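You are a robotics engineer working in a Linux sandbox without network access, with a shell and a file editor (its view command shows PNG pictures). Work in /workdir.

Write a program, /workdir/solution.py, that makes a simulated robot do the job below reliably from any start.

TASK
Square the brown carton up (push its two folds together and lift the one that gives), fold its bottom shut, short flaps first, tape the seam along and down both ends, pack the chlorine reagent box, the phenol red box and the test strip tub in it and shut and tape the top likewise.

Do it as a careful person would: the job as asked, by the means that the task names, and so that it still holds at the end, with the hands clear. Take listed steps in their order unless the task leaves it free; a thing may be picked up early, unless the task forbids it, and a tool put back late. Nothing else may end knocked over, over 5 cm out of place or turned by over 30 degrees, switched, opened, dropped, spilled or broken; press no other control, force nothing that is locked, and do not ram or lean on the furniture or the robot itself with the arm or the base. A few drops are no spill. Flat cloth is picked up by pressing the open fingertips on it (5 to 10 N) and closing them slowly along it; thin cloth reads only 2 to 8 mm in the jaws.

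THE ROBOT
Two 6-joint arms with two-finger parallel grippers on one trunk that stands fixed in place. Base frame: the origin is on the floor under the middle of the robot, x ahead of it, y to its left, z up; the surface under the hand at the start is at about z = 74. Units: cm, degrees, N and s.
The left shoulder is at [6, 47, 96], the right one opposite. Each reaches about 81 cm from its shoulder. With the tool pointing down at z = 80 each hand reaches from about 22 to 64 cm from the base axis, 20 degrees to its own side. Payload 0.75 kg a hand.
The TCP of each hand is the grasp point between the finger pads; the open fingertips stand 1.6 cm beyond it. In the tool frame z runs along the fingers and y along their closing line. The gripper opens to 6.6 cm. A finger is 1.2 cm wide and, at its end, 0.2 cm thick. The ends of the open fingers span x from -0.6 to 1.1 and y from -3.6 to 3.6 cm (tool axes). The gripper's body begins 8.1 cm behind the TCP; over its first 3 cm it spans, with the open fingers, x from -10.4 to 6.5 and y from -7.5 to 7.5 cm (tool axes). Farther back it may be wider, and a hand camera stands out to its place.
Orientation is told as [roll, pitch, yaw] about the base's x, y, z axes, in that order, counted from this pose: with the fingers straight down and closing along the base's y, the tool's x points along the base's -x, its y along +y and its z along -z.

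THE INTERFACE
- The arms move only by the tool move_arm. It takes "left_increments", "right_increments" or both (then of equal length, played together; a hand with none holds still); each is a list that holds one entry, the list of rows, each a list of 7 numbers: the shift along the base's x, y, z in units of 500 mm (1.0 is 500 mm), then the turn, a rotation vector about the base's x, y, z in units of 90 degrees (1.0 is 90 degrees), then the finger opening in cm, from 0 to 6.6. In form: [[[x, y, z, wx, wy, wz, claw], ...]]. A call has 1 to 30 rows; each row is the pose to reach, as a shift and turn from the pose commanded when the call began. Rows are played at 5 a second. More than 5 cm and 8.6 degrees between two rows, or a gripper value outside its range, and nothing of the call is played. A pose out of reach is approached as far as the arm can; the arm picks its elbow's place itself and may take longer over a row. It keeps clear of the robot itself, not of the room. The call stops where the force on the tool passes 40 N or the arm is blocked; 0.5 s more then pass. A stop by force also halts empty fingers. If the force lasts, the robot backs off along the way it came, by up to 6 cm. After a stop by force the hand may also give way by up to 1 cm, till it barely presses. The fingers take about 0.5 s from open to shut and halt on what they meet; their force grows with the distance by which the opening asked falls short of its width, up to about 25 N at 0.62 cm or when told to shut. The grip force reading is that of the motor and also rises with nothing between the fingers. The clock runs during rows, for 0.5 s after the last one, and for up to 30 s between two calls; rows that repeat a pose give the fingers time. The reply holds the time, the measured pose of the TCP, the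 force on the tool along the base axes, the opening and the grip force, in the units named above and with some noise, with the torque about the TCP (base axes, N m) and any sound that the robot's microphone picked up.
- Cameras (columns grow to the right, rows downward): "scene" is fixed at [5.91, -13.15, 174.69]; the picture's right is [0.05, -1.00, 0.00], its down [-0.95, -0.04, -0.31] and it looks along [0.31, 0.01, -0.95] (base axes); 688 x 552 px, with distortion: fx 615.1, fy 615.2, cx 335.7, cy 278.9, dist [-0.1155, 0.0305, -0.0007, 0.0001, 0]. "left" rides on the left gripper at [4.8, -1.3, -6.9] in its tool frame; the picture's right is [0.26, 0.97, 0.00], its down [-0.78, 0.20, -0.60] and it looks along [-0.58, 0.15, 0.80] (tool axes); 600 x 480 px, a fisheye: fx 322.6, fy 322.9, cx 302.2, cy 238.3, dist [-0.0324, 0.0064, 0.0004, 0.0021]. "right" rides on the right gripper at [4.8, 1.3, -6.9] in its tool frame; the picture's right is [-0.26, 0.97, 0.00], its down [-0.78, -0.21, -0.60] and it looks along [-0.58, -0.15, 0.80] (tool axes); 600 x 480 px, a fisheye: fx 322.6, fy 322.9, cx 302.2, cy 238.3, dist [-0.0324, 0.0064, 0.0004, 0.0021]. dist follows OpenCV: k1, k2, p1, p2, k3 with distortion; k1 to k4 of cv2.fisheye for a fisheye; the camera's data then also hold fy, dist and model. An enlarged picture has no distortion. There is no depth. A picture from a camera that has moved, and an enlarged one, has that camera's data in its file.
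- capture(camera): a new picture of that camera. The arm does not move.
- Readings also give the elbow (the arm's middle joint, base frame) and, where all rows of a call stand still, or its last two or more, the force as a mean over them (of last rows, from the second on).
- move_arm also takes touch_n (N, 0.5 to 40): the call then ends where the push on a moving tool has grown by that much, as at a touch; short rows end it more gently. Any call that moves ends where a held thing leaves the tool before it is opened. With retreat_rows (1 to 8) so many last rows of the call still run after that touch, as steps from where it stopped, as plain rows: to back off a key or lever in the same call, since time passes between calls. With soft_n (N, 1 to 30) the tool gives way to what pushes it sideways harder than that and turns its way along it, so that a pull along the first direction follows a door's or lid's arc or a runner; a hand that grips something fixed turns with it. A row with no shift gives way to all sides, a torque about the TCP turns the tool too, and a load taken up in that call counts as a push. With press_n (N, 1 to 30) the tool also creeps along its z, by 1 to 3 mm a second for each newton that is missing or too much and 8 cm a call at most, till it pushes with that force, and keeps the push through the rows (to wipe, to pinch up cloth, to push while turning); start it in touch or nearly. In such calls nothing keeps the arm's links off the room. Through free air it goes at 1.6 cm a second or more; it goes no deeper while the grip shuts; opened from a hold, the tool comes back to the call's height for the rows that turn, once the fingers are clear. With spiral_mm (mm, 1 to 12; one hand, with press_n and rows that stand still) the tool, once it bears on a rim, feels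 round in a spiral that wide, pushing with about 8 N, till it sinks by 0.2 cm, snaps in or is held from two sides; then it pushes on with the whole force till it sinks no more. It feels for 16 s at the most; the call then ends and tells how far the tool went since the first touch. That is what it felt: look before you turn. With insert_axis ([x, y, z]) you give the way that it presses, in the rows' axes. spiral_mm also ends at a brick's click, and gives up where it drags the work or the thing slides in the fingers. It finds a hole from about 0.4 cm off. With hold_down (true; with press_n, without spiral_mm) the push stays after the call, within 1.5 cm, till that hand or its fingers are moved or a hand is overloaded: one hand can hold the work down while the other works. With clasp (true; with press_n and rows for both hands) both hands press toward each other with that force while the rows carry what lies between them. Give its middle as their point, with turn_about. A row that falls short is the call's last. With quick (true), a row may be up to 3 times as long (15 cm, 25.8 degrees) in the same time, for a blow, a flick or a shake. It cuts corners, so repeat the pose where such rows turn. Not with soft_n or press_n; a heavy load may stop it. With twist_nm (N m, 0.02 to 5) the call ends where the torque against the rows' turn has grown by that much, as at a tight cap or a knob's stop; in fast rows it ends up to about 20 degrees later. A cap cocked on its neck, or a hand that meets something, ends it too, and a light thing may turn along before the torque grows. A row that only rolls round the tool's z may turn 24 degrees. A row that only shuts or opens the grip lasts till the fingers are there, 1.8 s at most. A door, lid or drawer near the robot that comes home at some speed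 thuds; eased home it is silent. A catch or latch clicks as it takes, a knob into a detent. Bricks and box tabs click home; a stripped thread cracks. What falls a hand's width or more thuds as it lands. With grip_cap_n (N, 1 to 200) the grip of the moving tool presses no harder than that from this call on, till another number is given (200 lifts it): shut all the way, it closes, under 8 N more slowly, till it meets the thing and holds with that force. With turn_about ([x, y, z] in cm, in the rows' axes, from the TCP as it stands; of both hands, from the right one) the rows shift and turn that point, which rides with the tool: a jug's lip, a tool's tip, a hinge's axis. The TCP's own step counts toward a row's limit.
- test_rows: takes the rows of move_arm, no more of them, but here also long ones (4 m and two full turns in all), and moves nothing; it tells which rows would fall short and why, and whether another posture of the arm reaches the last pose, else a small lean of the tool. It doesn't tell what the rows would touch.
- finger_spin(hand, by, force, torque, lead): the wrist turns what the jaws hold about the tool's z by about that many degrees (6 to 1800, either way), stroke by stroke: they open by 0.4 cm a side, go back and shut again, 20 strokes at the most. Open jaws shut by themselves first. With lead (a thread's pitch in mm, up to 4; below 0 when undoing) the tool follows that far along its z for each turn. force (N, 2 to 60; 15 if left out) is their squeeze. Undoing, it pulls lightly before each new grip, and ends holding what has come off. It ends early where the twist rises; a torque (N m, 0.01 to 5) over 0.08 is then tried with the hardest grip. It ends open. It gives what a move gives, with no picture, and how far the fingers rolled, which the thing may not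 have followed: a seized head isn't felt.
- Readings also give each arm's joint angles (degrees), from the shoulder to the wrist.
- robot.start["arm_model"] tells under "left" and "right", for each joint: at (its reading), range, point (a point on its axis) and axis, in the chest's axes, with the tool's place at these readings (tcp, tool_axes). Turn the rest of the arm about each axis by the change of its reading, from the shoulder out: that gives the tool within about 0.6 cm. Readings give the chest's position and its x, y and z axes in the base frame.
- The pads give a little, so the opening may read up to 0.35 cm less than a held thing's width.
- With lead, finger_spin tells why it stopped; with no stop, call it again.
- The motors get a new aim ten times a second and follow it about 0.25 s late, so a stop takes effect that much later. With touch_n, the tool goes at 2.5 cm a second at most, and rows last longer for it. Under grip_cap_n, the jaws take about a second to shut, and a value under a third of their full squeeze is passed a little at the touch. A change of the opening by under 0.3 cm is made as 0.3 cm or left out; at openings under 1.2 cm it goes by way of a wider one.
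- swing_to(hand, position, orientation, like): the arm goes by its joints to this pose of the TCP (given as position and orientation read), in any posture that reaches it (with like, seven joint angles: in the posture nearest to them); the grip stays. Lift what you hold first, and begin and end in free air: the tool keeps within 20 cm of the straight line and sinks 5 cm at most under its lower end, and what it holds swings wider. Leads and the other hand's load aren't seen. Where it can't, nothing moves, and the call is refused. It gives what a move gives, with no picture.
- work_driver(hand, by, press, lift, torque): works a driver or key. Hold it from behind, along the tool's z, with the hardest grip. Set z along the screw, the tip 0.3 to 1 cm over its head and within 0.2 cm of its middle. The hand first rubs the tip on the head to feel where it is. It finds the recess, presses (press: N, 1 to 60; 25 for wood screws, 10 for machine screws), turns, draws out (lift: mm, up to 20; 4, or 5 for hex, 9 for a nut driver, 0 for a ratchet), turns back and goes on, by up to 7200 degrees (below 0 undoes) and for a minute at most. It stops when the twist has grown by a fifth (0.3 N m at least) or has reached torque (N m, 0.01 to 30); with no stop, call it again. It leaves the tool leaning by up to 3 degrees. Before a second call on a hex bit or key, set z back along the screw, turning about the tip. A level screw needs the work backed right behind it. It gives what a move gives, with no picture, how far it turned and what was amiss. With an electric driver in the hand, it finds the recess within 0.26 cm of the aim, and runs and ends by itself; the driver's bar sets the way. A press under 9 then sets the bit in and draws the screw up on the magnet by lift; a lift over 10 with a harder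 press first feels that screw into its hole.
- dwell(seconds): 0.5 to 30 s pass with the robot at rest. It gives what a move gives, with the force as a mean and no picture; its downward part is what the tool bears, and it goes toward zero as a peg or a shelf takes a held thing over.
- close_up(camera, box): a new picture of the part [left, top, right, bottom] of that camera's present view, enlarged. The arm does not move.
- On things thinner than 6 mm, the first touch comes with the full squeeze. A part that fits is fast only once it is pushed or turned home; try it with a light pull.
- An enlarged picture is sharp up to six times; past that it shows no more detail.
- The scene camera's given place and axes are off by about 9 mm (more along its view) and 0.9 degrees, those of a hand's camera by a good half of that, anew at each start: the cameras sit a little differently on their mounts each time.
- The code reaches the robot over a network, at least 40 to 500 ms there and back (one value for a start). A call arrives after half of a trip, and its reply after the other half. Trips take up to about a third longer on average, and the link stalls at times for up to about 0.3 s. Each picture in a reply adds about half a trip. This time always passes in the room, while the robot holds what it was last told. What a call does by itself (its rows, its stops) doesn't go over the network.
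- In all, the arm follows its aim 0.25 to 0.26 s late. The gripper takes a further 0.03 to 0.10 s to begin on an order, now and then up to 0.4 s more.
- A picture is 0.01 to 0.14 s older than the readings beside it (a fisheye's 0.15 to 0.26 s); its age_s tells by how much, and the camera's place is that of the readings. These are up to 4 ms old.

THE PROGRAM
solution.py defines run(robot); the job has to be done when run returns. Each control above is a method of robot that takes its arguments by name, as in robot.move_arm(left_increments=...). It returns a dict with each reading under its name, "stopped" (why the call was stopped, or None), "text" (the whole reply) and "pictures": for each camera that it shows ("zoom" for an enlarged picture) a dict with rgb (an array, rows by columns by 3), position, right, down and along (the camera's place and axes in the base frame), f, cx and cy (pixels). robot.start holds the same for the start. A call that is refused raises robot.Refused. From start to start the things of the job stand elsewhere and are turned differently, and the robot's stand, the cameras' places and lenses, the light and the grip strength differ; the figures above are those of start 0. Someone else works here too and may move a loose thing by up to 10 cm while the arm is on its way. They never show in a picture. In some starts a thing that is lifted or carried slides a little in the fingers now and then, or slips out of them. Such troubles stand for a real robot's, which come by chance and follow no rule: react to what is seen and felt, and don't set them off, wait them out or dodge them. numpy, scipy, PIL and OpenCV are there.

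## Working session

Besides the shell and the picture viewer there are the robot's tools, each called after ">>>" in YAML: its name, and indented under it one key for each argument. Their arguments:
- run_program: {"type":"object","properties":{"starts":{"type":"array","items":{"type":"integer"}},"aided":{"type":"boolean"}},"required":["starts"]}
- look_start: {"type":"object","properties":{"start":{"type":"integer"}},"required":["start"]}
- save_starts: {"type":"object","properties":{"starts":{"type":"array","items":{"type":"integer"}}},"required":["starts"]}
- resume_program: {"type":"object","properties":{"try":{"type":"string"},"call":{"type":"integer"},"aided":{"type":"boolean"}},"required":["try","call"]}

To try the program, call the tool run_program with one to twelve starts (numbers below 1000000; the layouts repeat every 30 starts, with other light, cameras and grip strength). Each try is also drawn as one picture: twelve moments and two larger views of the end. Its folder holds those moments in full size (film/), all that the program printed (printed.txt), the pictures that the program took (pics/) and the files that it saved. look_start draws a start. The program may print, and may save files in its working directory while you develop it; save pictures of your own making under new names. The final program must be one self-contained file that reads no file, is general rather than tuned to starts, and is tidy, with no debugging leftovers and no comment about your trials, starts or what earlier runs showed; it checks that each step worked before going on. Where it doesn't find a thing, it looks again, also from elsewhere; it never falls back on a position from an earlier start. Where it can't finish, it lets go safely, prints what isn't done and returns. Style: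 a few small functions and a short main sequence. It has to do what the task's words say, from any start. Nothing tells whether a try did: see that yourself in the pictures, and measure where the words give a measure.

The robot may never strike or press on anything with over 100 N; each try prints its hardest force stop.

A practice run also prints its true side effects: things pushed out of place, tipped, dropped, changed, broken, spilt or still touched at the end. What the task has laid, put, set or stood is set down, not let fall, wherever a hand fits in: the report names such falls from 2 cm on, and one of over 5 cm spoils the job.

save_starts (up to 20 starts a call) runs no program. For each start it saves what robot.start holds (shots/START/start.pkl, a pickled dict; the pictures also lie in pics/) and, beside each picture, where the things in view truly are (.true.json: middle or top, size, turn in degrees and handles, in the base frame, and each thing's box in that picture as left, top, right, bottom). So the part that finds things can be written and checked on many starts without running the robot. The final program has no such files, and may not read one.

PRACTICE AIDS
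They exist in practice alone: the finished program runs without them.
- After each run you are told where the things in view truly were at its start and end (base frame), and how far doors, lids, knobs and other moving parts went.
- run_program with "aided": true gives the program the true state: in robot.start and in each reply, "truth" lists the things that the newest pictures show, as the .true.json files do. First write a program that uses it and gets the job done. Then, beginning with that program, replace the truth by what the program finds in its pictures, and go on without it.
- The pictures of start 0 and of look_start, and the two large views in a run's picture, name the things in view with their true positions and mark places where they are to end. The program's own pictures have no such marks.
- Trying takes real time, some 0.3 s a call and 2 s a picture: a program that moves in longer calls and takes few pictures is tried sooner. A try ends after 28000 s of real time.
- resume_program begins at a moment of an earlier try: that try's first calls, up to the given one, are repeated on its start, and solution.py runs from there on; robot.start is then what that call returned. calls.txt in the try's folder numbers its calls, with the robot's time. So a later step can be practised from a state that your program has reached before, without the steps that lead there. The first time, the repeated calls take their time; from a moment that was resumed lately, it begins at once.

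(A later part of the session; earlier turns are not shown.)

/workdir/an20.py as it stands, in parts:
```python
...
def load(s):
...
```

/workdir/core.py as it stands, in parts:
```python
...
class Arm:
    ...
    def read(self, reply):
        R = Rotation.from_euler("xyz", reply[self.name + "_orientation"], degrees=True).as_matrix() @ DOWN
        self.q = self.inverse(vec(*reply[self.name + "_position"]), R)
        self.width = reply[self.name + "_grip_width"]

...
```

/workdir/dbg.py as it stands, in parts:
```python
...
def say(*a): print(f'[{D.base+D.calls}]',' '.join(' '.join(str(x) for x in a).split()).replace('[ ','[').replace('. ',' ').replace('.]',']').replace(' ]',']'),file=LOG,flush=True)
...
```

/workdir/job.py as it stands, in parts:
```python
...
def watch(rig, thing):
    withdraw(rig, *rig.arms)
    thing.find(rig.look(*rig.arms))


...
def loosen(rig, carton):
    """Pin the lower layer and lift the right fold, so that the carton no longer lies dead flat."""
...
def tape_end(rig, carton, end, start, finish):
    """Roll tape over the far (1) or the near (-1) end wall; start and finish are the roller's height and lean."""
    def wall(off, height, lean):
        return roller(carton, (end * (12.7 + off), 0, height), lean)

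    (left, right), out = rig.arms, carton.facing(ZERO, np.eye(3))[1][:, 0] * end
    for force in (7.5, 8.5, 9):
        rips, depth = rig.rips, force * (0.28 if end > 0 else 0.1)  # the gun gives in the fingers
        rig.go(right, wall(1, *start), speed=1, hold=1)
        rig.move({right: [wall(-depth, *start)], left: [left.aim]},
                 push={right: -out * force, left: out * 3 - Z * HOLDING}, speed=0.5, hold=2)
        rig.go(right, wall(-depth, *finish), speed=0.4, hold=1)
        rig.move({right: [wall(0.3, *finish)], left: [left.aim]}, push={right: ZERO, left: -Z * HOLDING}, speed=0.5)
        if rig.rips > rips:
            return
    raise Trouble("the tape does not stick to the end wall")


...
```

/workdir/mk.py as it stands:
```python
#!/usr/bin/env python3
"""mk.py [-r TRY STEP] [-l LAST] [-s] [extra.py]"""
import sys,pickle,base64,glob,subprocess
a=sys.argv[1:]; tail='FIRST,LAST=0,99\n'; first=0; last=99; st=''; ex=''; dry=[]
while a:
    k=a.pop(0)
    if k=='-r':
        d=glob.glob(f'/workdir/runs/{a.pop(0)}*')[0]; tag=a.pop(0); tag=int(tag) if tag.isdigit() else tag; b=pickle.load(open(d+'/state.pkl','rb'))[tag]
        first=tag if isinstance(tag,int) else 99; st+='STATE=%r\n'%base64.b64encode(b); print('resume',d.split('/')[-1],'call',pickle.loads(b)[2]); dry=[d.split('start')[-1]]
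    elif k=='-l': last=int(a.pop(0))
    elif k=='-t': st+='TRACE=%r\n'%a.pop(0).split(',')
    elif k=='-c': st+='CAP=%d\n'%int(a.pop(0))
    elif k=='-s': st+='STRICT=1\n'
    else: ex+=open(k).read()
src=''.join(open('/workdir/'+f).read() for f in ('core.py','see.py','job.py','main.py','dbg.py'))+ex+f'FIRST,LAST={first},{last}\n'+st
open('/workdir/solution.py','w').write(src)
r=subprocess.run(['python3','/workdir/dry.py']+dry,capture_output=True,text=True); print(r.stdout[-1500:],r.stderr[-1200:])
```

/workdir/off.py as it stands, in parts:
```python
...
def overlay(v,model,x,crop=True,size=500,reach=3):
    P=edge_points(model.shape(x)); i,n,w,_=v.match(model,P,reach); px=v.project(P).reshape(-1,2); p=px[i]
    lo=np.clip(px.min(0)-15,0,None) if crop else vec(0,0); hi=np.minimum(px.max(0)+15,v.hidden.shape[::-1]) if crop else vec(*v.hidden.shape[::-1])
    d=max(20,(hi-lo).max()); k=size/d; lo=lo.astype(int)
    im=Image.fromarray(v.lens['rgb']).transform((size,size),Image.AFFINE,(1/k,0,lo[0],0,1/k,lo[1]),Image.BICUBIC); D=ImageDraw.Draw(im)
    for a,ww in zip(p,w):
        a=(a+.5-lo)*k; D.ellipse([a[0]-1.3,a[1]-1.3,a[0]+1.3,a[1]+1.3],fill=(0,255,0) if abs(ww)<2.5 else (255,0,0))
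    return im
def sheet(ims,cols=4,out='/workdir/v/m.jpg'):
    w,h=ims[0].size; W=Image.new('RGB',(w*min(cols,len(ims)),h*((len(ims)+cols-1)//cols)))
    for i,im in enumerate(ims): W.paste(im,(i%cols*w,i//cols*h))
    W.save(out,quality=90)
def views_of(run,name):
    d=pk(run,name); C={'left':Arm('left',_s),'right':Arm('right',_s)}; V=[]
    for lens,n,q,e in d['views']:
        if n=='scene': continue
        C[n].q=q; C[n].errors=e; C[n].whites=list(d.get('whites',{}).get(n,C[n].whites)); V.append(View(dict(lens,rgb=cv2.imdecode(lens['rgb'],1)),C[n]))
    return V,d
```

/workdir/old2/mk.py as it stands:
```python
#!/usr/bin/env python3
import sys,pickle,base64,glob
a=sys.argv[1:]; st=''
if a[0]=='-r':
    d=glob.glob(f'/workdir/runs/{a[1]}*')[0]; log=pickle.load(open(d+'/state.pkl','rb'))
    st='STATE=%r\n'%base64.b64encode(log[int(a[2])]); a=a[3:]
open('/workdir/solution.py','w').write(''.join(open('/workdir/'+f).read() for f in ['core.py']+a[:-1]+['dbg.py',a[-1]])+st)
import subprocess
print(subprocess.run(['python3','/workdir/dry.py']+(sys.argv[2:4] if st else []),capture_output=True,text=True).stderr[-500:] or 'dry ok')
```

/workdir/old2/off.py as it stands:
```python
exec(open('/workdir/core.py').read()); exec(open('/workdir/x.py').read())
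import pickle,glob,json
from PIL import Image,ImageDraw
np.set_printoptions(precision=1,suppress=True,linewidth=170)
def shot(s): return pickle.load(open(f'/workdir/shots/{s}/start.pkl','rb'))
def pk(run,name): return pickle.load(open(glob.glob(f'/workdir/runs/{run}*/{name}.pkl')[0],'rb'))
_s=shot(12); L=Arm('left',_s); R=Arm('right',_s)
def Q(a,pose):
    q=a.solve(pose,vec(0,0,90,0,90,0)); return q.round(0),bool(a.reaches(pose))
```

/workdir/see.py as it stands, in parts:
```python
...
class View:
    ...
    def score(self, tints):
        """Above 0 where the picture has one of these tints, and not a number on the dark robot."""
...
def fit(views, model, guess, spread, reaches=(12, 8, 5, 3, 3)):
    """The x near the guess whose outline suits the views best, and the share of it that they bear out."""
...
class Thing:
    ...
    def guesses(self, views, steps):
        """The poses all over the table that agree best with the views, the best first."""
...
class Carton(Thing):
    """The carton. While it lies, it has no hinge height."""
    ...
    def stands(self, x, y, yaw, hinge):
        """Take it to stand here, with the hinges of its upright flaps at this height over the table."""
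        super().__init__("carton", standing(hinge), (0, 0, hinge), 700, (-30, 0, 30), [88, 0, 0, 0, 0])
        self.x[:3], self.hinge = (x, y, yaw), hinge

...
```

View /workdir/v/m.jpg

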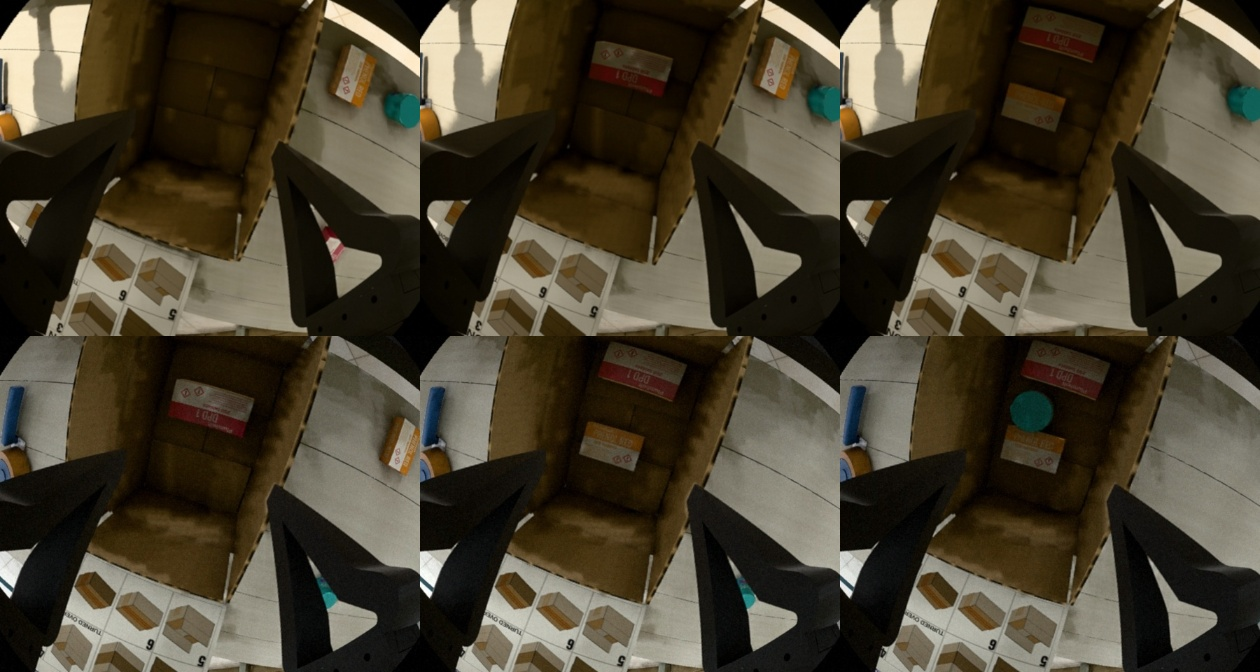

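```bash
cd /workdir && ./tr_ 114_start28 620 712 190 | grep -v '|' | grep -v 'tape g'; for s in 19 25 13 7 3; do echo "## $s"; awk '/== 12/{p=1} p' runs/114_start$s/log.txt | grep -E 'find carton|stayed' | cut -c1-170 | sed 's/bb=90//; s/fb=90//; s/lb=90//; s/rb=90//'; done
```

```text
[621] filled 83.0 ch[-8.6 -0.1 2.8]y-1t3 ph[3 -1.6 2.4]y-2t10 te[-2.2 -2.2 3]y-31t10
[621] == 12 fold the short top flaps t=1102
[625] find carton lr [37 -0.9 -90.8 92.3 -1.5 2 -3.7 0.3] err [-0.2 0 -1.6] s0.84 moved 0.1 W=91 bb=87 fb=87 lb=90 rb=90
[637] find carton lr [38.6 0.4 -1.7 86.6 -2.6 -6.7 -2.6 7.7] err [-0.1 -0.1 -1.5] s0.81 moved 0.6 W=91 bb=87 bt=-1 fb=87 lb=90 rb=90
[640] stayed True 0.58 [0.2 -0.3 1.1 -0.1 0.1 -0 -0 -0]
[651] find carton lr [39.4 0.1 -2.2 87.1 88 88 -2.7 5.4] err [-0.1 -0.3 -1.9] s0.77 moved 0.8 W=91 bb=88 bt=-1 fb=87 lb=90 lt=88 rb=90 rt=85
[651] == 13 fold the long top flaps t=1175
[655] find carton lr [39.4 0.1 -2 87.4 88 88 -2.6 5.1] err [-0.1 -0.3 -1.7] s0.80 moved 0.0 W=91 bb=88 bt=-1 fb=87 lb=90 lt=88 rb=90 rt=85
[669] find carton lr [36.3 -7.3 78.3 89.5 227.2 183.7 -2.7 2.4] err [-0.4 -0.2 -0.8] s0.72 moved 0.3 W=91 bb=88 bt=-1 fb=87 lb=90 lt=88 rb=90 rt=84
[684] find carton lr [36.8 -6.3 76 90.4 227.2 182.9 41.1 186.2] err [-0.2 0.2 0.4] s0.64 moved 1.1 W=91 bb=88 bt=48 fb=88 ft=44 lb=90 lt=88 rb=90 rt=87
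[684] == 14 tape the top t=1254
[688] find carton lr [36.8 -6.3 76.4 90.1 227.2 183.7 41.8 187.1] err [-0.2 0.2 0.7] s0.69 moved 0.0 W=91 bb=88 bt=48 fb=88 ft=44 lb=90 lt=88 rb=90 rt=87
[711] stayed False 0.31 [-0.3 -0.2 -1 -0 0 0 -0 0]
## 19
[688] find carton lr [36.5 -2 -90 90 1.6 1.1 3.6 1.7] err [-0 0.1 -0] s0.97 moved 0.0 W=91 bb=89 bt=1   
[702] find carton lr [38.9 0 -1.2 88.1 1.1 1.7 1.2 3] err [0.1 0.2 -0.2] s0.95 moved 0.1 W=91 bb=89   
[705] stayed True 0.66 [0.2 -0.3 0.5 0 0 0 -0 0]
[716] find carton lr [39.1 -0.2 -0.5 88.7 88 88 1.1 1.5] err [0 0.2 -0.5] s0.83 moved 0.3 W=91    lt=89  rt=84
[720] find carton lr [39.2 -0.2 -0.4 88.9 88 88 1 1.7] err [0.1 0.2 -0.4] s0.86 moved 0.0 W=91    lt=89  rt=84
[732] find carton lr [37.2 -7 78.7 90.5 88 88 1.9 1.5] err [-0.1 0.4 -0.5] s0.79 moved 0.7 W=91    lt=89  rt=84
[747] find carton lr [37.2 -6.4 77.1 90.6 88 88 43.3 49.4] err [-0.1 0.5 0.5] s0.86 moved 0.7 W=91  bt=46  ft=41  lt=89  rt=87
[751] find carton lr [37.2 -6.5 77.1 90.6 88 88 43.2 49.6] err [-0.1 0.4 0.5] s0.90 moved 0.1 W=91  bt=46  ft=41  lt=89  rt=87
[835] find carton lr [37 -6.5 76 91.3 88 88 92.7 91.7] err [-0.1 0.3 -1.4] s0.87 moved 0.2 W=91  bt=90  ft=90  lt=90  rt=90
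## 25
[602] find carton lr [36.4 -2.1 -90.8 91.3 1.6 1.5 2.7 3] err [-0 0 -0] s0.96 moved 0.0 W=88  bt=1   
[616] find carton lr [38.6 -0.2 -1.9 91.3 2 3 1.4 0.7] err [0 0.1 0.1] s0.94 moved 0.4 W=88    
[629] find carton lr [39 -0.4 -1.3 91 88 88 1.4 -0.6] err [0 0.1 0.2] s0.78 moved 0.4 W=88    lt=88  rt=84
[633] find carton lr [39 -0.4 -1.3 91.2 88 88 1.5 -0.5] err [0 0.1 0.3] s0.78 moved 0.0 W=88    lt=88  rt=84
[646] find carton lr [36.8 -7.6 78.6 91.9 88 88 1.1 2.5] err [-0 0.1 -0.9] s0.85 moved 0.6 W=88  bt=-1   lt=88  rt=84
[661] find carton lr [36.9 -7.2 78.7 91.5 88 88 43.6 47.9] err [-0 0.2 0.4] s0.92 moved 0.4 W=88  bt=44  ft=41  lt=88  rt=87
[665] find carton lr [36.9 -7.2 78.4 91.7 88 88 43.3 47.6] err [-0 0.2 0.1] s0.92 moved 0.0 W=88  bt=44  ft=41  lt=88  rt=87
[753] find carton lr [37.4 -6.9 81.1 91.2 88 88 93.2 90.6] err [-0.1 -0 -0.1] s0.94 moved 0.6 W=89  bt=90  ft=90  lt=90  rt=90
## 13
[597] find carton lr [36.4 -1.9 -90.7 91 0.6 0.7 2.2 4.1] err [-0.3 -0.3 -0.5] s0.92 moved 0.0 W=90 bb=89 bt=1 fb=89  
[612] find carton lr [38.6 0 -2.2 89.1 2 3.4 0.5 0.8] err [-0.1 -0.4 -0.7] s0.79 moved 0.4 W=90 bb=89 bt=-1 fb=89  
[625] find carton lr [39.1 -0.2 -2.9 89 88 88 1.4 -0.2] err [-0.1 -0.4 -0.9] s0.69 moved 0.5 W=90 bb=89 bt=-1 fb=89  lt=88  rt=84
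[629] find carton lr [39.1 -0.3 -3.1 88.1 88 88 1.6 -0.5] err [-0.1 -0.5 -1.1] s0.69 moved 0.1 W=90 bb=89 bt=-1 fb=89  lt=88  rt=84
[644] find carton lr [36.4 -7.4 78.7 90.3 88 88 2 1.9] err [-0.3 -0.4 -0.5] s0.77 moved 0.4 W=90 bb=89 bt=-1 fb=89  lt=88  rt=84
[659] find carton lr [36.3 -6.7 76.5 90.7 88 88 44.5 48.7] err [-0.4 -0.2 -0.1] s0.82 moved 0.6 W=90 bb=89 bt=45 fb=89 ft=43  lt=88  rt=87
[663] find carton lr [36.3 -6.7 76.5 90.7 88 88 44.8 48.4] err [-0.5 -0.2 -0.2] s0.80 moved 0.0 W=90 bb=89 bt=45 fb=89 ft=43  lt=88  rt=87
[751] find carton lr [35.8 -6.4 76.1 90.5 88 88 91.3 91.1] err [-0.4 -0.3 -0.7] s0.79 moved 0.6 W=90  bt=90  ft=90  lt=90  rt=90
## 7
[692] find carton lr [36 -2.1 -88.7 90.8 0.1 0.5 0.5 -1.5] err [-0.7 -0.2 -0.8] s0.85 moved 0.0 W=90 bb=87 bt=1 fb=87 ft=-1  
[704] find carton lr [38.3 0.1 -2.4 87.9 -4.2 2 -5.4 9.7] err [-0.7 0.1 -0.6] s0.87 moved 0.7 W=90 bb=86 bt=-1 fb=87 ft=-1  
[717] find carton lr [39 0 -1.5 88.4 88 88 -6.4 7.6] err [-0.7 0.1 -0.4] s0.80 moved 0.7 W=90 bb=87 bt=-1 fb=87 ft=-1  lt=88  rt=85
[721] find carton lr [39 0 -1.5 88.3 88 88 -6.2 7.8] err [-0.7 0.1 -0.5] s0.81 moved 0.0 W=90 bb=87 bt=-1 fb=87 ft=-1  lt=88  rt=85
[733] find carton lr [37.2 -7.1 78.7 90.5 88 88 -2.6 -2.8] err [-0.6 0.2 -0.4] s0.81 moved 0.7 W=90 bb=87 bt=-1 fb=87 ft=-1  lt=88  rt=84
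[736] stayed True 0.64 [-0.1 -0.2 0.9 0.6 0 0 -0.3 -0]
[748] find carton lr [37.4 -5.5 76.5 91.4 88.1 88 46.8 49.7] err [-0.6 0.8 2.5] s0.83 moved 1.7 W=90 bb=87 bt=48 fb=87 ft=47  lt=88  rt=87
[752] find carton lr [37.4 -5.4 76.7 91.5 88.1 88 46.5 49.2] err [-0.6 0.9 2.7] s0.82 moved 0.1 W=90 bb=87 bt=48 fb=87 ft=47  lt=88  rt=87
[839] find carton lr [37.1 -5.5 75.8 90.9 88.1 88 90 89] err [-0.7 -0.1 -0.7] s0.92 moved 0.3 W=90 bb=87 bt=90 fb=87 ft=90  lt=90  rt=90
## 3
[576] find carton lr [36.1 -1.9 -89 89.4 -0.1 3.1 1.7 3.2] err [0.2 0.2 -0.3] s0.85 moved 0.0 W=90  bt=1   
[590] find carton lr [38.7 0.4 -2 89.5 2.9 2.3 1.5 8.3] err [0.5 0.2 0] s0.91 moved 0.5 W=90    
[593] stayed True 0.66 [0.2 0.2 -0.4 0.1 0 0 -0.1 0]
[604] find carton lr [39 0.2 -2.9 89.9 88 88 0.1 3.8] err [0.3 0.2 -0.3] s0.76 moved 0.4 W=90    lt=88  rt=84
[608] find carton lr [39.2 0.2 -2.1 89.3 88 88 1 0.1] err [0.5 0.1 0.5] s0.72 moved 0.1 W=90    lt=88  rt=84
[621] find carton lr [36.7 -7.3 78.2 89.5 88 88 0.8 1.7] err [0.3 0.2 -0.5] s0.80 moved 0.4 W=90  bt=-1   lt=88  rt=84
[636] find carton lr [37 -6.6 77.1 90.7 88 88 45 46.4] err [0.5 0.4 0.9] s0.78 moved 0.8 W=90  bt=44  ft=43  lt=88  rt=86
[640] find carton lr [37 -6.7 76.8 89.9 88 88 44.5 46.6] err [0.5 0.4 0.6] s0.82 moved 0.1 W=90  bt=44  ft=43  lt=88  rt=86
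[727] find carton lr [36.8 -6.5 77.6 91.5 88 88 92.3 91.6] err [0.2 0.2 0.7] s0.86 moved 0.3 W=90  bt=90  ft=90  lt=90  rt=90
```

```bash
cd /workdir && cat > an50.py <<'E'
exec(open('off.py').read())
ims=[]
for n in ('f0669','f0684'):
    V,d=views_of('114_start28',n); c=Carton(); c.stands(*d['x'][:3],d['hinge']); c.x=d['x'].copy(); c.x[4:6]=88
    print(n,d['x']); x,s=fit(V,c.model,c.x,c.spread); print(x,s)
    for g in c.guesses(V,c.spread): print('  ',g,*fit(V,c.model,g,c.spread))
    ims+=[overlay(v,c.model,x,size=320) for v in V]
    sc=[np.nan_to_num(v.score(c.model.tints),nan=-1) for v in V]
for v,s in zip(V,sc): ims.append(Image.fromarray(np.where(s>0,255,np.where(s==-1,0,100)).astype(np.uint8)).convert('RGB').resize((320,320)))
for v in V: ims.append(Image.fromarray(v.lens['rgb']).resize((320,320)))
sheet(ims)
E
python3 an50.py
```

```text
f0669 [36.5  -7.   80.   87.43 88.   88.   -2.56  5.07]
[36.35 -7.21 78.03 89.83 88.   88.   -2.26  2.19] 0.6871484588995337
   [ 36.32  -7.15  80.    87.43 223.   187.    -2.56  -0.93] [ 36.35  -7.21  78.05  89.84 223.   183.84  -2.23   1.8 ] 0.7323398158371478
   [ 36.38  -7.35  80.    87.43 226.   187.    -2.56  -0.93] [ 36.35  -7.21  78.07  89.81 226.   183.84  -2.22   1.45] 0.7347292330127466
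   [ 36.38  -7.35  80.    87.43 226.   187.    -2.56  -0.93] [ 36.35  -7.21  78.07  89.81 226.   183.84  -2.22   1.45] 0.7347292330127466
f0684 [ 36.34  -7.3   78.33  89.52 227.23 183.7   48.    48.  ]
[36.79 -6.28 76.   90.4  88.   88.   42.91 46.11] 0.5348524501193156
   [ 36.69  -5.82  76.33  89.52 226.   211.    45.   132.  ] [ 36.74  -6.29  76.07  90.42 226.   207.12  40.82 131.64] 0.5950076594326901
   [ 36.72  -5.72  76.33  92.52 223.   187.    45.    48.  ] [ 36.77  -6.22  75.65  90.64 223.   183.79  41.2   44.61] 0.5825305437321973
   [ 36.69  -6.2   78.33  89.52 223.   187.    42.    51.  ] [ 36.76  -6.29  76.18  90.38 223.   183.24  41.04  45.69] 0.6076888375270125
```

View /workdir/v/m.jpg

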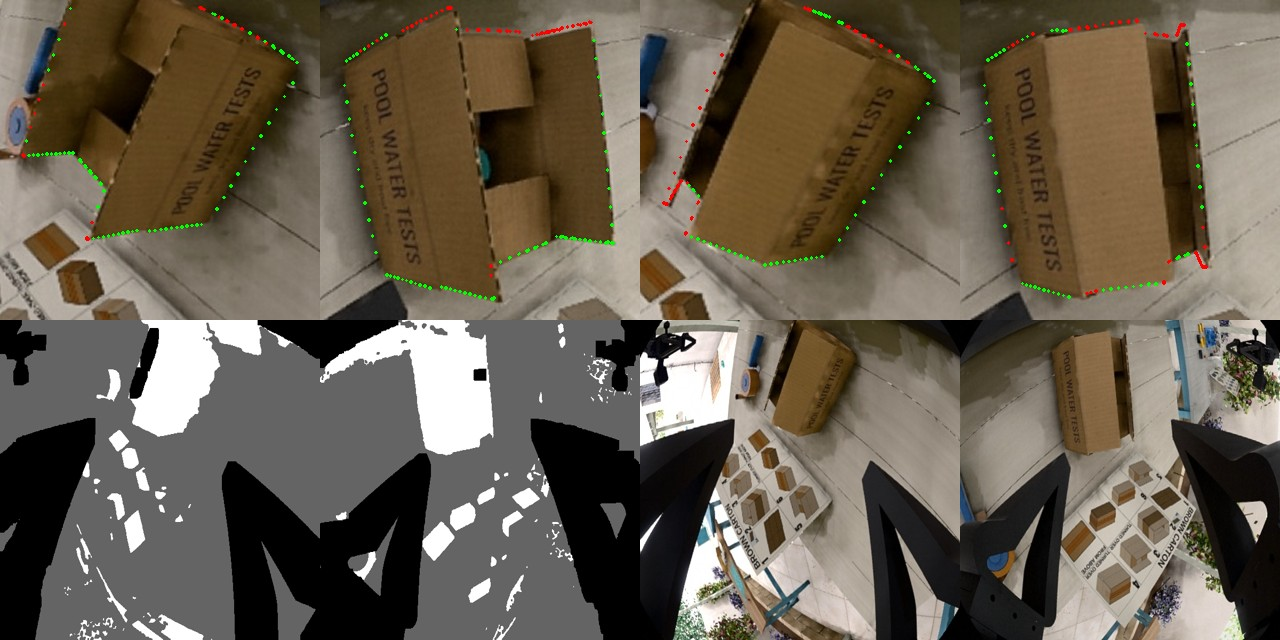

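```bash
cd /workdir && for s in 7 28 3; do echo "## $s"; awk '/== 7/{p=1} /== 9/{p=0} p' runs/114_start$s/log.txt | grep -E 'wall|seam|find carton|roller\(carton, \(\|' | sed 's/go(right, //; s/move({right: //; s/ T-\?[0-9.]*//; s/ C\[[^]]*\]//' | cut -c1-165; done
```

```text
## 7
[451] find carton lr [36.8 -6 77.3 92.4 88 88 45.5 47] err [-0.7 0.3 0.4] s0.89 moved 0.0 W=87 bb=44 bt=-1 fb=45 ft=2 lb=88 rb=88
[501] wall(1, *start),| [13.9 -0.1 -5] e[0.2 -0.1 -0] F17 p39 k-1 [-0.2 -0 0.2] ro [13.6 -0.9 -5.1] w2.2
[502] [wall(-depth,| [10.3 -0 -5.4] e[-0.3 -0 -0.4] F21 p40 k7 [-0.4 0.1 0.2] ro [12.5 -0.5 -6.1] w2.42
[503] wall(-depth, *fi| [10 0.3 -0.5] e[-0.6 0.3 -0.5] F13 p39 k7 [-0.3 0.1 0.2] ro [12.4 -0.4 -0.9] w2.42 ['rip']
[504] [wall(0.3, *f| [12.9 -0.1 -0] e[-0.1 -0.1 -0] F16 p46 k-0 [-0.6 0 0.1] ro [12.8 1.2 -0.6] w2.2
[505] seam(12.8, 2.6, | [9.1 -0.2 3.1] e[-0.1 -0.2 -0.6] F16 p45 k-1 [-0.6 0 0.1] ro [9 1 2.5] w2.2
[509] seam(1, top), sp| [1.7 -0.5 2.9] e[0.7 -0.5 -0] F12 p46 k-0 [-0.6 0 -0] ro [1.7 0.7 2.3] w2.2 ['rip', 'rip, rip']
[512] seam(-10.8, top)| [-10.3 -0.3 2.9] e[0.5 -0.3 -0.1] F10 p45 k-1 [-0.5 0 0] ro [-10.5 0.7 2.3] w2.2 ['rip, rip, rip']
[517] seam(-11, top + | [-11.1 -0.3 3.4] e[-0.1 -0.3 -0.2] F9 p45 k-1 [-0.6 -0 0] ro [-11.3 0.8 2.8] w2.2
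[518] seam(-11.5, top | [-13.6 -0.4 2.4] e[-0.3 -0.4 -0.6] F3 p46 k-1 [-0.4 0.1 -0.1] ro [-13.4 0.7 1.9] w2.2
[519] wall(1, *start),| [-14 -0.1 -1.2] e[-0.3 -0.1 -0.5] F1 p45 k-1 [-0.5 0 -0.1] ro [-13.8 0.9 -1.7] w2.17
[520] [wall(-depth,| [-11.6 -0.2 -1] e[0.3 -0.2 -0.3] F14 p43 k-7 [-0.5 0 -0] ro [-13 0.3 -3] w2.34 ['rip']
[521] wall(-depth, *fi| [-11.5 -0.2 -3.6] e[0.5 -0.2 0.1] F7 p44 k-9 [-0.5 -0 -0] ro [-13.1 0.5 -5.9] w2.34 ['rip']
[522] [wall(0.3, *f| [-13 -0.2 -4] e[-0 -0.2 -0.3] F9 p44 k-8 [-0.5 0 -0.1] ro [-14.5 0.4 -6.2] w2.34
[523] roller(carton, (| [-7.9 -18.2 5.6] e[0.1 -0.2 -0.4] F8 p47 k-7 [-0.8 -0.1 -0.1] ro [-9.9 -16.4 4.8] w2.34 ['snap']
[537] find carton lr [36.6 -5.3 78.4 91.5 88 88 91 91.8] err [-0.8 0 -0.3] s0.88 moved 0.8 W=90 bb=87 bt=2 fb=87 ft=-1 lb=90 rb=90
[541] find carton lr [36.7 -5.2 77.3 91.8 88 88 91.6 94.4] err [-0.7 0.1 -1.3] s0.88 moved 0.1 W=90 bb=87 bt=2 fb=87 ft=-1 lb=90 rb=90
## 28
[364] find carton lr [36.4 -6.3 76.4 94.7 88 88 43 46.6] err [-0.3 0.3 -0.3] s0.75 moved 0.1 W=87 bb=42 fb=46 ft=2 lb=88 rb=88
[411] wall(1, *start),| [14 0.2 -4.7] e[0.3 0.2 0.3] F17 p39 k-1 [-0.6 0.3 0.2] ro [13.3 -0.5 -5.2] w2.19
[412] [wall(-depth,| [10.7 0 -5.2] e[0.1 0 -0.2] F22 p39 k7 [-0.7 0.4 0.3] ro [12.8 -0.5 -6.2] w2.35
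[413] wall(-depth, *fi| [10.4 0.4 -0.2] e[-0.2 0.4 -0.2] F18 p39 k7 [-0.7 0.4 0.2] ro [12.4 -0.3 -1] w2.35 ['rip, rip']
[414] [wall(0.3, *f| [12.9 0.2 0.1] e[-0.1 0.2 0.1] F16 p43 k0 [-1 0.4 0.1] ro [12.8 0.6 -0.9] w2.19
[415] seam(12.8, 2.6, | [9.4 0 3.5] e[0.2 0 -0.2] F15 p43 k-0 [-0.9 0.4 0.1] ro [9.2 0.3 2.5] w2.19
[419] seam(1, top), sp| [1.4 -0.1 3.1] e[0.4 -0.1 0] F10 p43 k-0 [-0.8 0.4 -0] ro [1.2 0 2.2] w2.19 ['rip', 'rip, rip']
[422] seam(-10.8, top)| [-10.4 -0 3.1] e[0.4 -0 0] F10 p43 k-0 [-0.9 0.4 -0.1] ro [-10.6 0.1 2.2] w2.19 ['rip, rip, rip']
[427] seam(-11, top + | [-11.1 0.1 4.2] e[-0.1 0.1 0.4] F9 p42 k-0 [-0.9 0.4 -0.1] ro [-11.5 -0 3.2] w2.19
[428] seam(-11.5, top | [-13.7 0.1 2.7] e[-0.4 0.1 -0.4] F2 p43 k-0 [-0.6 0.5 -0.3] ro [-13.6 0.1 1.9] w2.19
[429] wall(1, *start),| [-14.1 0.1 -1.1] e[-0.4 0.1 -0.5] F1 p43 k-1 [-0.5 0.5 -0.3] ro [-14 0.1 -1.9] w2.19
[430] [wall(-depth,| [-12.7 0.2 -0.7] e[-0.8 0.2 -0.1] F15 p42 k-3 [-0.5 0.5 -0.4] ro [-13.2 -0.2 -2] w2.21 ['rip']
[431] wall(-depth, *fi| [-12.6 0.4 -3.4] e[-0.6 0.4 0.1] F8 p41 k-3 [-0.5 0.4 -0.4] ro [-13.1 -0.3 -4.8] w2.21 ['rip']
[432] [wall(0.3, *f| [-13.1 0 -3.8] e[-0.1 0 -0.3] F9 p42 k-4 [-0.6 0.4 -0.4] ro [-13.8 -0.3 -5.3] w2.21
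[433] roller(carton, (| [-8.1 -17.8 5.8] e[-0.1 0.2 -0.2] F9 p41 k-3 [-0.8 0.1 -0] ro [-9.1 -18.1 4.9] w2.21 ['snap']
[447] find carton lr [36.3 -6.1 76.7 91.6 88 88 90.6 89.9] err [-0.2 -0.1 -0.8] s0.80 moved 0.3 W=91 bb=87 bt=2 fb=88 lb=90 rb=90
[451] find carton lr [36.1 -6.1 76.7 92.5 88 88 90 89.4] err [-0.4 -0.1 -0.9] s0.76 moved 0.1 W=91 bb=87 bt=2 fb=88 lb=90 rb=90
## 3
[325] find carton lr [36.7 -6.5 78.6 91.4 88 88 44.5 46.2] err [0.4 0.4 0.8] s0.90 moved 0.0 W=87 bb=43 bt=-1 fb=45 ft=2 lb=88 rb=87
[373] wall(1, *start),| [13.8 -0 -4.9] e[0.1 -0 0.1] F16 p39 k-1 [-0.1 -0.3 -0.2] ro [13.7 -1.1 -4.9] w2.18
[374] [wall(-depth,| [10.7 -0.2 -5.3] e[0.1 -0.2 -0.3] F21 p39 k5 [-0.2 -0.2 -0.2] ro [12.5 -1.1 -5.7] w2.31
[375] wall(-depth, *fi| [10.2 0.3 -0.6] e[-0.4 0.3 -0.6] F12 p40 k6 [-0.2 -0.2 -0.1] ro [12.5 -0.5 -0.7] w2.31 ['rip, rip']
[376] [wall(0.3, *f| [13 0 -0.2] e[-0 0 -0.2] F16 p42 k-1 [-0.4 -0.3 -0.2] ro [13.1 -0.2 -0.6] w2.2
[377] seam(12.8, 2.6, | [9.1 -0.1 3.1] e[-0.1 -0.1 -0.6] F15 p42 k-0 [-0.4 -0.3 -0.2] ro [9.3 -0.1 2.8] w2.18
[382] seam(1, top), sp| [1.5 -0.2 2.1] e[0.5 -0.2 -0.1] F12 p41 k-1 [-0.3 -0.3 -0.1] ro [1.5 -0.5 1.8] w2.18 ['rip', 'rip, rip, rip']
[385] seam(-10.8, top)| [-10.4 -0.1 1.9] e[0.4 -0.1 -0.2] F11 p41 k-1 [-0.2 -0.4 -0] ro [-10.4 -0.6 1.9] w2.18 ['rip, rip, rip, rip']
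[390] seam(-11, top + | [-11.1 -0.2 2.5] e[-0.1 -0.2 -0.2] F9 p42 k-1 [-0.2 -0.5 -0.1] ro [-11 -0.4 2.4] w2.18
[391] seam(-11.5, top | [-13.8 -0.1 1.4] e[-0.5 -0.1 -0.8] F1 p41 k-1 [-0.3 -0.4 0.1] ro [-13.6 -0.3 1.3] w2.18
[392] wall(1, *start),| [-14.2 -0.2 -2.3] e[-0.5 -0.2 -0.8] F2 p41 k-1 [-0.3 -0.5 0.1] ro [-13.8 -0.2 -2.2] w2.18
[393] [wall(-depth,| [-12.7 0.2 -1.9] e[-0.7 0.2 -0.3] F14 p40 k-4 [-0.3 -0.5 0.1] ro [-13.2 -0.5 -2.7] w2.22 ['rip']
[394] wall(-depth, *fi| [-12.3 0.1 -4.6] e[-0.4 0.1 -0.2] F8 p41 k-5 [-0.2 -0.5 0.1] ro [-13.1 -0.1 -5.7] w2.24 ['rip']
[395] [wall(0.3, *f| [-13.4 -0.4 -5.1] e[-0.4 -0.4 -0.6] F8 p42 k-5 [-0.2 -0.5 0.1] ro [-14.1 -0.4 -6.1] w2.24
[396] roller(carton, (| [-8 -18.1 5.3] e[-0 -0.1 -0.7] F9 p43 k-5 [-0.2 -0.4 -0.1] ro [-9.2 -18 5.1] w2.24 ['snap']
[410] find carton lr [36.3 -5.6 79.8 89.9 88 88 89.9 91.6] err [0.2 0.1 0.4] s0.87 moved 1.0 W=90 bb=90 bt=2 fb=90 ft=-1 lb=90 rb=90
[414] find carton lr [36.2 -5.6 79.7 89.8 88 88 89.5 93.2] err [0.1 0.1 0.3] s0.90 moved 0.0 W=90 bb=90 bt=2 fb=90 ft=-1 lb=90 rb=90
```

```bash
cd /workdir && python3 - <<'E'
import pickle,glob,numpy as np
for d in sorted(glob.glob('runs/11[34]*')):
    st=pickle.load(open(d+'/state.pkl','rb')); o=[]
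    for k in (7,8,14,15):
        if k in st:
            t=pickle.loads(st[k])[1].get('blue tape gun')
            if t: o.append((k,*t['centre'][:2],t['yaw']))
    print(d[5:],o)
E
grep -h 'over_home(gun.home' runs/114_start{19,25,13,7,3,28,11}/log.txt | sed 's/ C\[[^]]*\]//' | cut -c33-150 | head -28
```

```text
113_start13 []
113_start19 []
113_start2 [(7, 50.2, -53.9, -8.0), (8, 49.3, -53.3, 3.0), (14, 49.3, -53.3, 3.0), (15, 48.5, -53.0, 3.0)]
113_start25 []
113_start3 [(7, 51.2, -43.9, -10.0), (8, 50.0, -43.8, -14.0)]
113_start7 [(7, 40.5, -58.8, 10.0), (8, 39.6, -58.9, 10.0)]
114_start11 [(7, 51.7, -50.9, -3.0), (8, 50.7, -50.7, 4.0)]
114_start13 [(7, 44.2, -63.0, -14.0), (8, 42.6, -62.6, -12.0), (14, 42.6, -62.6, -12.0), (15, 41.8, -62.6, -13.0)]
114_start16 [(7, 42.4, -51.0, -4.0), (8, 40.8, -50.5, 4.0)]
114_start19 [(7, 39.6, -63.0, 2.0), (8, 38.6, -62.7, 1.0), (14, 38.6, -62.7, 1.0), (15, 37.8, -62.7, 1.0)]
114_start25 [(7, 57.4, -56.1, 26.0), (8, 56.4, -56.3, 26.0), (14, 56.4, -56.3, 26.0), (15, 55.6, -56.8, 27.0)]
114_start28 [(7, 47.5, -45.3, -11.0), (8, 46.4, -45.2, -15.0), (14, 46.4, -45.2, -15.0), (15, 42.5, -44.3, -14.0)]
114_start3 [(7, 51.2, -43.9, -10.0), (8, 49.9, -43.8, -14.0), (14, 49.9, -43.8, -14.0), (15, 48.7, -43.3, -14.0)]
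114_start7 [(7, 40.5, -58.8, 10.0), (8, 39.4, -58.9, 10.0), (14, 39.4, -58.9, 10.0), (15, 38.5, -58.6, 10.0)]
| [10.9 -57.7 -9.6] e[0 0 0.3] T-0.01 F8 p28 k-0 [-0.6 -0.5 -0] ro [29.7 -55.7 -14.8] w2.19
| [9.2 -57.8 -14.9] e[-0.3 0.3 0] T0.06 F3 p1 k-0 [-0.2 -0.5 0.2] ro [28.1 -55.7 -14.8] w2.19
| [9.9 -57.4 -2.5] e[0 -0.1 0.2] T-0.23 F8 p27 k-1 [-0.7 -0.4 -0.1] ro [28.8 -55.7 -7.4] w2.19
| [8.3 -57.6 -7.9] e[-0.1 0.1 -0.1] T0.27 F4 p0 k-1 [-0.2 -0.4 0.1] ro [27.3 -55.8 -7.6] w2.19
| [27.6 -48.6 -9.9] e[0.2 -0.2 0.4] T-0.28 F10 p26 k-0 [-0.5 -0.2 -0.4] ro [44.5 -39.9 -14.3] w2.18
| [25.7 -49.3 -15.5] e[-0.5 0.1 -0.2] T0.14 F9 p-1 k0 [-0.1 -0.2 -0.2] ro [42.5 -40.3 -14.7] w2.18
| [27 -48.1 -2.6] e[0.2 -0.1 0.4] T-0.48 F10 p27 k0 [-0.3 -0.1 -0.2] ro [43.4 -39.2 -7.3] w2.19
| [25.5 -49 -8] e[-0.2 -0 -0] T-0.22 F9 p-0 k0 [0.1 -0.1 0.1] ro [41.9 -39.8 -7.5] w2.18
| [15.5 -54.9 -9.9] e[0.1 -0 0.3] T-0.21 F4 p27 k-1 [-0.4 -0.2 -0.2] ro [34.1 -57.4 -14.6] w2.17
| [13.5 -54.9 -15.1] e[-0.4 0.1 0.1] T0.04 F9 p-1 k-1 [0.1 -0.2 0.2] ro [32.2 -57.4 -14.7] w2.17
| [14.6 -55.2 -2.8] e[0.2 -0.1 0.2] T-0.37 F7 p28 k-1 [-0.7 -0.2 -0.4] ro [33.5 -58.1 -7.6] w2.17
| [12.6 -55.2 -8.1] e[-0.3 -0 -0.2] T0.22 F9 p-1 k-1 [-0.4 -0.1 -0.1] ro [31.7 -57.9 -7.3] w2.17
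| [11.2 -54.3 -10] e[0.1 -0.1 0.1] T-0.1 F6 p26 k-0 [-0.5 -0.5 -0.2] ro [29.6 -49.5 -14.5] w2.2
| [9.5 -54.9 -15.1] e[-0.1 -0.1 0] T0.24 F8 p-0 k-0 [-0.1 -0.6 0.2] ro [27.8 -49.8 -14.7] w2.17
| [10.4 -55.1 -2.9] e[0.2 0.2 -0.1] T-0.07 F6 p27 k-0 [-0.7 -1.1 -0.1] ro [28.6 -49.3 -7.4] w2.2
| [8.9 -55.5 -7.9] e[-0 0.3 -0] T0.25 F21 p1 k-0 [-0.2 -1.2 0.2] ro [27 -49.6 -7.5] w2.17
| [18.2 -35.1 -9.7] e[0.2 0.2 -0] T-0.4 F8 p27 k-1 [0.2 -0.2 0.3] ro [36 -38.8 -14.6] w2.2
| [16.3 -35.2 -14.7] e[-0.2 -0 0] T0.29 F21 p0 k-0 [0.8 -0.2 0.6] ro [34.1 -38.8 -14.6] w2.18
| [17.5 -34.2 -2.4] e[0.2 0.4 0.3] T-0.29 F5 p28 k-1 [-0.1 -0.2 0.2] ro [35.6 -37.3 -7.4] w2.2
| [15.7 -34.3 -7.6] e[-0.1 0.2 0.1] T0.2 F13 p0 k-1 [0.6 -0.2 0.5] ro [33.8 -37.4 -7.4] w2.18
| [15.4 -37.3 -9.8] e[0.3 0.3 0.3] T-0.25 F4 p28 k-1 [-0.5 -0.7 -0.2] ro [34 -40.2 -14.7] w2.19
| [13.3 -37.4 -15.2] e[-0.3 0.2 -0.1] T0.19 F10 p0 k-0 [-0.1 -0.6 0] ro [32.1 -40.2 -14.8] w2.16
| [14.1 -37.3 -2.7] e[0.3 0.3 0.2] T-0.15 F6 p28 k-0 [-0 -0.6 -0.1] ro [32.2 -40.1 -7.5] w2.19
| [12.1 -37.5 -7.8] e[-0.2 0.1 0.1] T0.41 F14 p0 k-0 [0.5 -0.5 0.3] ro [30.2 -40.3 -7.5] w2.19
| [12.1 -37.8 -2.4] e[0.4 -0 0.5] T-0.23 F6 p28 k-0 [0.2 -0.3 -0.1] ro [29.8 -41.2 -7.4] w2.19
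| [10.2 -37.9 -7.7] e[-0 -0.2 0.2] T0.02 F4 p0 k0 [0.7 -0.3 0.2] ro [28.1 -41.1 -7.5] w2.19
| [10.4 -37.9 -2.3] e[0.4 0 0.5] T-0.32 F7 p28 k-1 [-0.6 -0.3 -0.1] ro [28.9 -41.4 -7.6] w2.19
| [8.4 -37.8 -7.7] e[-0 0 0.1] T0.02 F4 p1 k-0 [-0.2 -0.2 0.2] ro [27.3 -41.1 -7.7] w2.16
```

```bash
cd /workdir && ./tr_ 114_start7 190 300 200 | cut -c1-200 | head -30; sed -n '212,222p' runs/114_start7/calls.txt | cut -c1-220; ./tr_ 114_start25 160 240 200 | head; sed -n '184,192p' runs/114_start25/calls.txt | cut -c1-220; ./tr_ 114_start16 597 625 200; python3 -c "
import json; d=json.load(open('v/layouts.json')); print(d['28'])"
```

```text
[192] find carton lr [44.3 -0.8 0.3 0.8] err [-0.6 -0.1 0.3] s0.98 moved 0.0 W=2
[220] STOP stopped in row 7 (right hand): the force on the tool passed its limit at 43 N (the readings are from after the stop); the commande
[220] TROUBLE stopped in row 7 (right hand): the force on the tool passed its limit at 43 N (the readings are from after the stop); the commanded pose is now the measured one ['square', 'loosen', 'shi
[220] L[32.6 3.1 74.2] e[0 0 0] F[0 1 1] R[36.2 -27.9 74.3] e[0 0 0] F[2 1 -0] C[45.3, -0.8, 74.2] y-91 t0 W=2 ['loosl=-0.12', 'loosr=0.22', 'loosl=0.18']
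[230] find carton lr [44.7 -0.9 -1.1 0.8] err [-0.6 -0.1 -0.1] s0.98 moved 0.4 W=2
[234] find carton lr [44.7 -1 -1.1 0.7] err [-0.6 -0.2 -0.1] s0.98 moved 0.0 W=2
[262] STOP stopped in row 7 (right hand): the force on the tool passed its limit at 43 N (the readings are from after the stop); the commande
[262] TROUBLE stopped in row 7 (right hand): the force on the tool passed its limit at 43 N (the readings are from after the stop); the commanded pose is now the measured one ['square', 'loosen', 'shi
[262] L[33.1 3 74.3] e[0 0 0] F[1 -3 0] R[36.3 -27.4 74.3] e[0 0 0] F[4 0 -1] C[45.7, -0.8, 74.2] y-92 t0 W=2 ['loosl=-0.10', 'loosr=0.22', 'loosl=0.18']
[272] find carton lr [45.1 -1 -2.5 0.9] err [-0.6 -0.2 -0.5] s0.98 moved 0.4 W=2
[276] find carton lr [45.1 -1 -2.4 0.7] err [-0.6 -0.2 -0.4] s0.98 moved 0.0 W=2
212 338.1 s move_arm
213 339.0 s move_arm
214 340.2 s move_arm
215 341.2 s move_arm
216 343.1 s move_arm
217 344.7 s move_arm
218 345.9 s move_arm
219 346.8 s move_arm
220 348.6 s move_arm
221 350.5 s move_arm
222 351.3 s move_arm
[165] find carton lr [44.1 -1 -2.6 -1.3] err [-0.1 0.1 0.4] s0.98 moved 6.0 W=2
[165] == 3 square the carton up t=266
[169] find carton lr [44.1 -1 -2.6 -1.5] err [-0.1 0.1 0.4] s0.98 moved 0.0 W=2
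[173] find carton lr [44.1 -1 -2.6 1.5] err [-0.1 0.1 0.4] s0.98 moved 0.0 W=2
[190] STOP stopped in row 2 (right hand): the force on the tool passed its limit at 46 N (the readings are from after the stop); the commande
[190] TROUBLE stopped in row 2 (right hand): the force on the tool passed its limit at 46 N (the readings are from after the stop); the commanded pose is now the measured one ['square', 'loosen', 'bea
[190] L[30.6 3.4 74.6] e[0 0 0] F[-1 3 -0] R[34 -28.9 74.2] e[0 0 0] F[-2 -0 5] C[44.2, -1.1, 74.2] y-93 t0 W=2 ['loosl=-0.16']
[200] find carton lr [44.1 -1 -2.6 1.6] err [-0.1 0.1 0.4] s0.98 moved 0.0 W=2
[204] find carton lr [44.1 -1 -2.6 1.5] err [-0.1 0.1 0.4] s0.98 moved 0.0 W=2
[239] find carton lr [44.6 -0.1 -3.8 7] err [-0.1 0.1 0.2] s0.98 moved 1.0 W=7 bb=-1 rb=1 loosl=-0.14 loosr=0.22 loosl=0.18
184 287.4 s move_arm
185 288.7 s move_arm
186 289.7 s move_arm
187 291.1 s move_arm
188 292.3 s move_arm
189 293.5 s move_arm
190 294.6 s move_arm
191 296.4 s move_arm
192 297.2 s move_arm
[597] find carton lr [29.5 -1.9 91.4 91 181 181.3 89.8 92.2] err [-0.1 -0.2 0.2] s0.96 moved 1.4 W=91 bb=90 bt=2 fb=90 lb=90 rb=90
[597] == 8 turn the carton over t=1278
[601] find carton lr [29.5 -1.9 91.5 91 181 181.3 89.7 94.2] err [-0.1 -0.2 0.2] s0.96 moved 0.0 W=91 bb=90 bt=2 fb=90 lb=90 rb=90
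[610] STOP stopped in row 7 (left hand): the force on the tool passed its limit at 40 N (the readings are from after the stop); the commanded
[610] TROUBLE stopped in row 7 (left hand): the force on the tool passed its limit at 40 N (the readings are from after the stop); the commanded pose is now the measured one ['turn_over', 'roll', 'cla
[610] L[30.6 9.9 87.4] e[0 0 0] F[2 -1 1] w0.0 R[29.7 -13.7 85] e[0 0 0] F[4 1 -7] w0.0 C[29.9, -9.4, 86.6] y1 t90 W=91 bb=90 bt=2 fb=90 lb=90 rb=90
[620] find carton lr [29.5 -1.9 91.5 90.6 181 181.3 90.1 96.2] err [-0.1 -0.2 0.2] s0.94 moved 0.0 W=91 bb=90 bt=2 fb=90 lb=90 rb=90
{'carton': [34.4, -10.8, 34.0], 'tape gun': [48.3, -48.0, -10.9], 'chlorine reagent box': [28.3, 16.6, -123.0], 'phenol red box': [39.0, 33.8, 96.0], 'test strip tub': [50.1, 11.0, -36.0]}
```

```bash
cd /workdir && cp job.py old2/job_114.py && cp see.py old2/see_114.py && cat > x12.py <<'E'
def extra(rig,carton,items,gun):
    watch(rig,carton)
    try: loosen(rig,carton)
    except Trouble as e: say('TR',e)
E
python3 mk.py -r 114_start7 3 -l 2 -t loosen x12.py
```

```text
resume 114_start7 call 184
7 dry ['[184] == 3 square the carton up t=0']
 
```

>>> resume_program:
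  try: "114_start7"
  call: 184
  aided: true

```text
start 7: the program ran to its end; ended at 340 s after 28 calls; force stops 1, the hardest at 41 N; side effects: test carton front bottom is still touched; picture: runs/115_start7/film.png
truly, at the start (base frame, cm): brown carton middle [39.1, -16.7, 74.2], turned -90.0 degrees; chlorine reagent box middle [29.5, 9.5, 75.7], turned 29.0 degrees; brown carton inside top [34.6, -16.7, 81.8], turned -90.0 degrees; phenol red box middle [36.2, 20.6, 75.5], turned 39.0 degrees; test strip tub middle [54.4, 0.2, 76.2], turned 81.0 degrees; brown carton left wall middle [39.1, -13.2, 74.8], turned to 2.0 degrees (shut 90.0, open 0.0); brown carton left bottom flap middle [30.6, -13.2, 74.8], turned to 0.0 degrees (shut 90.0, open 0.0); brown carton front bottom flap middle [30.2, -16.7, 74.2], turned to 0.0 degrees (shut 90.0, open 0.0); brown carton back wall middle [39.1, -31.7, 75.1], turned to 178.0 degrees (shut 90.0, open 0.0); brown carton left top flap middle [47.6, -13.2, 74.8], turned to 0.0 degrees (shut 90.0, open 0.0); brown carton front top flap middle [48.0, -16.7, 74.2], turned to 0.0 degrees (shut 90.0, open 0.0); brown carton back bottom flap middle [30.2, -31.7, 75.1], turned to 0.0 degrees (shut 90.0, open 0.0); brown carton back top flap middle [48.0, -31.7, 75.1], turned to 0.0 degrees (shut 90.0, open 0.0); leaflet middle [76.0, -24.2, 87.3], turned -90.0 degrees
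truly, at the end (base frame, cm): brown carton middle [45.3, -0.8, 74.2], turned -91.0 degrees; chlorine reagent box middle [56.4, 26.3, 75.7], turned 0.0 degrees; brown carton inside top [40.9, -0.7, 81.9], turned -91.0 degrees; phenol red box middle [27.4, 16.1, 75.5], turned 0.0 degrees; test strip tub middle [27.5, 26.0, 76.2], turned 83.0 degrees; brown carton left bottom flap middle [36.9, 2.9, 74.8], turned to 0.3 degrees (shut 90.0, open 0.0); brown carton front bottom flap middle [36.4, -0.6, 74.2], turned to -0.0 degrees (shut 90.0, open 0.0); brown carton right bottom flap middle [36.5, -19.1, 74.4], turned to -0.0 degrees (shut 90.0, open 0.0); brown carton right wall middle [45.0, -19.3, 74.4], turned to 2.0 degrees (shut 90.0, open 0.0); brown carton back bottom flap middle [36.2, -15.6, 75.1], turned to 0.0 degrees (shut 90.0, open 0.0); brown carton left wall middle [45.4, 2.7, 74.8], turned to 2.0 degrees (shut 90.0, open 0.0); brown carton back wall middle [45.1, -15.8, 75.1], turned to 178.0 degrees (shut 90.0, open 0.0); brown carton right top flap middle [53.5, -19.4, 74.4], turned to -0.0 degrees (shut 90.0, open 0.0); brown carton back top flap middle [53.9, -15.9, 75.1], turned to 0.0 degrees (shut 90.0, open 0.0); brown carton left top flap middle [53.9, 2.6, 74.8], turned to 0.0 degrees (shut 90.0, open 0.0); brown carton front top flap middle [54.2, -0.9, 74.2], turned to 0.0 degrees (shut 90.0, open 0.0)
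truly, parts that move: brown carton left wall turns from 90 (shut) to 0 (open) degrees: 2 at the start, 2 to 2 on the way, 2 at the end; brown carton left bottom flap turns from 90 (shut) to 0 (open) degrees: 0 at the start, 0 to 0.3 on the way, 0.3 at the end; brown carton front bottom flap turns from 90 (shut) to 0 (open) degrees: 0 at the start, 0 to 0 on the way, -0 at the end; brown carton back wall turns from 90 (shut) to 0 (open) degrees: 178 at the start, 178 to 178 on the way, 178 at the end; brown carton left top flap turns from 90 (shut) to 0 (open) degrees: 0 at the start, 0 to 0 on the way, 0 at the end; brown carton front top flap turns from 90 (shut) to 0 (open) degrees: 0 at the start, 0 to 0 on the way, 0 at the end; brown carton back bottom flap turns from 90 (shut) to 0 (open) degrees: 0 at the start, 0 to 0 on the way, 0 at the end; brown carton back top flap turns from 90 (shut) to 0 (open) degrees: 0 at the start, 0 to 0 on the way, 0 at the end
```

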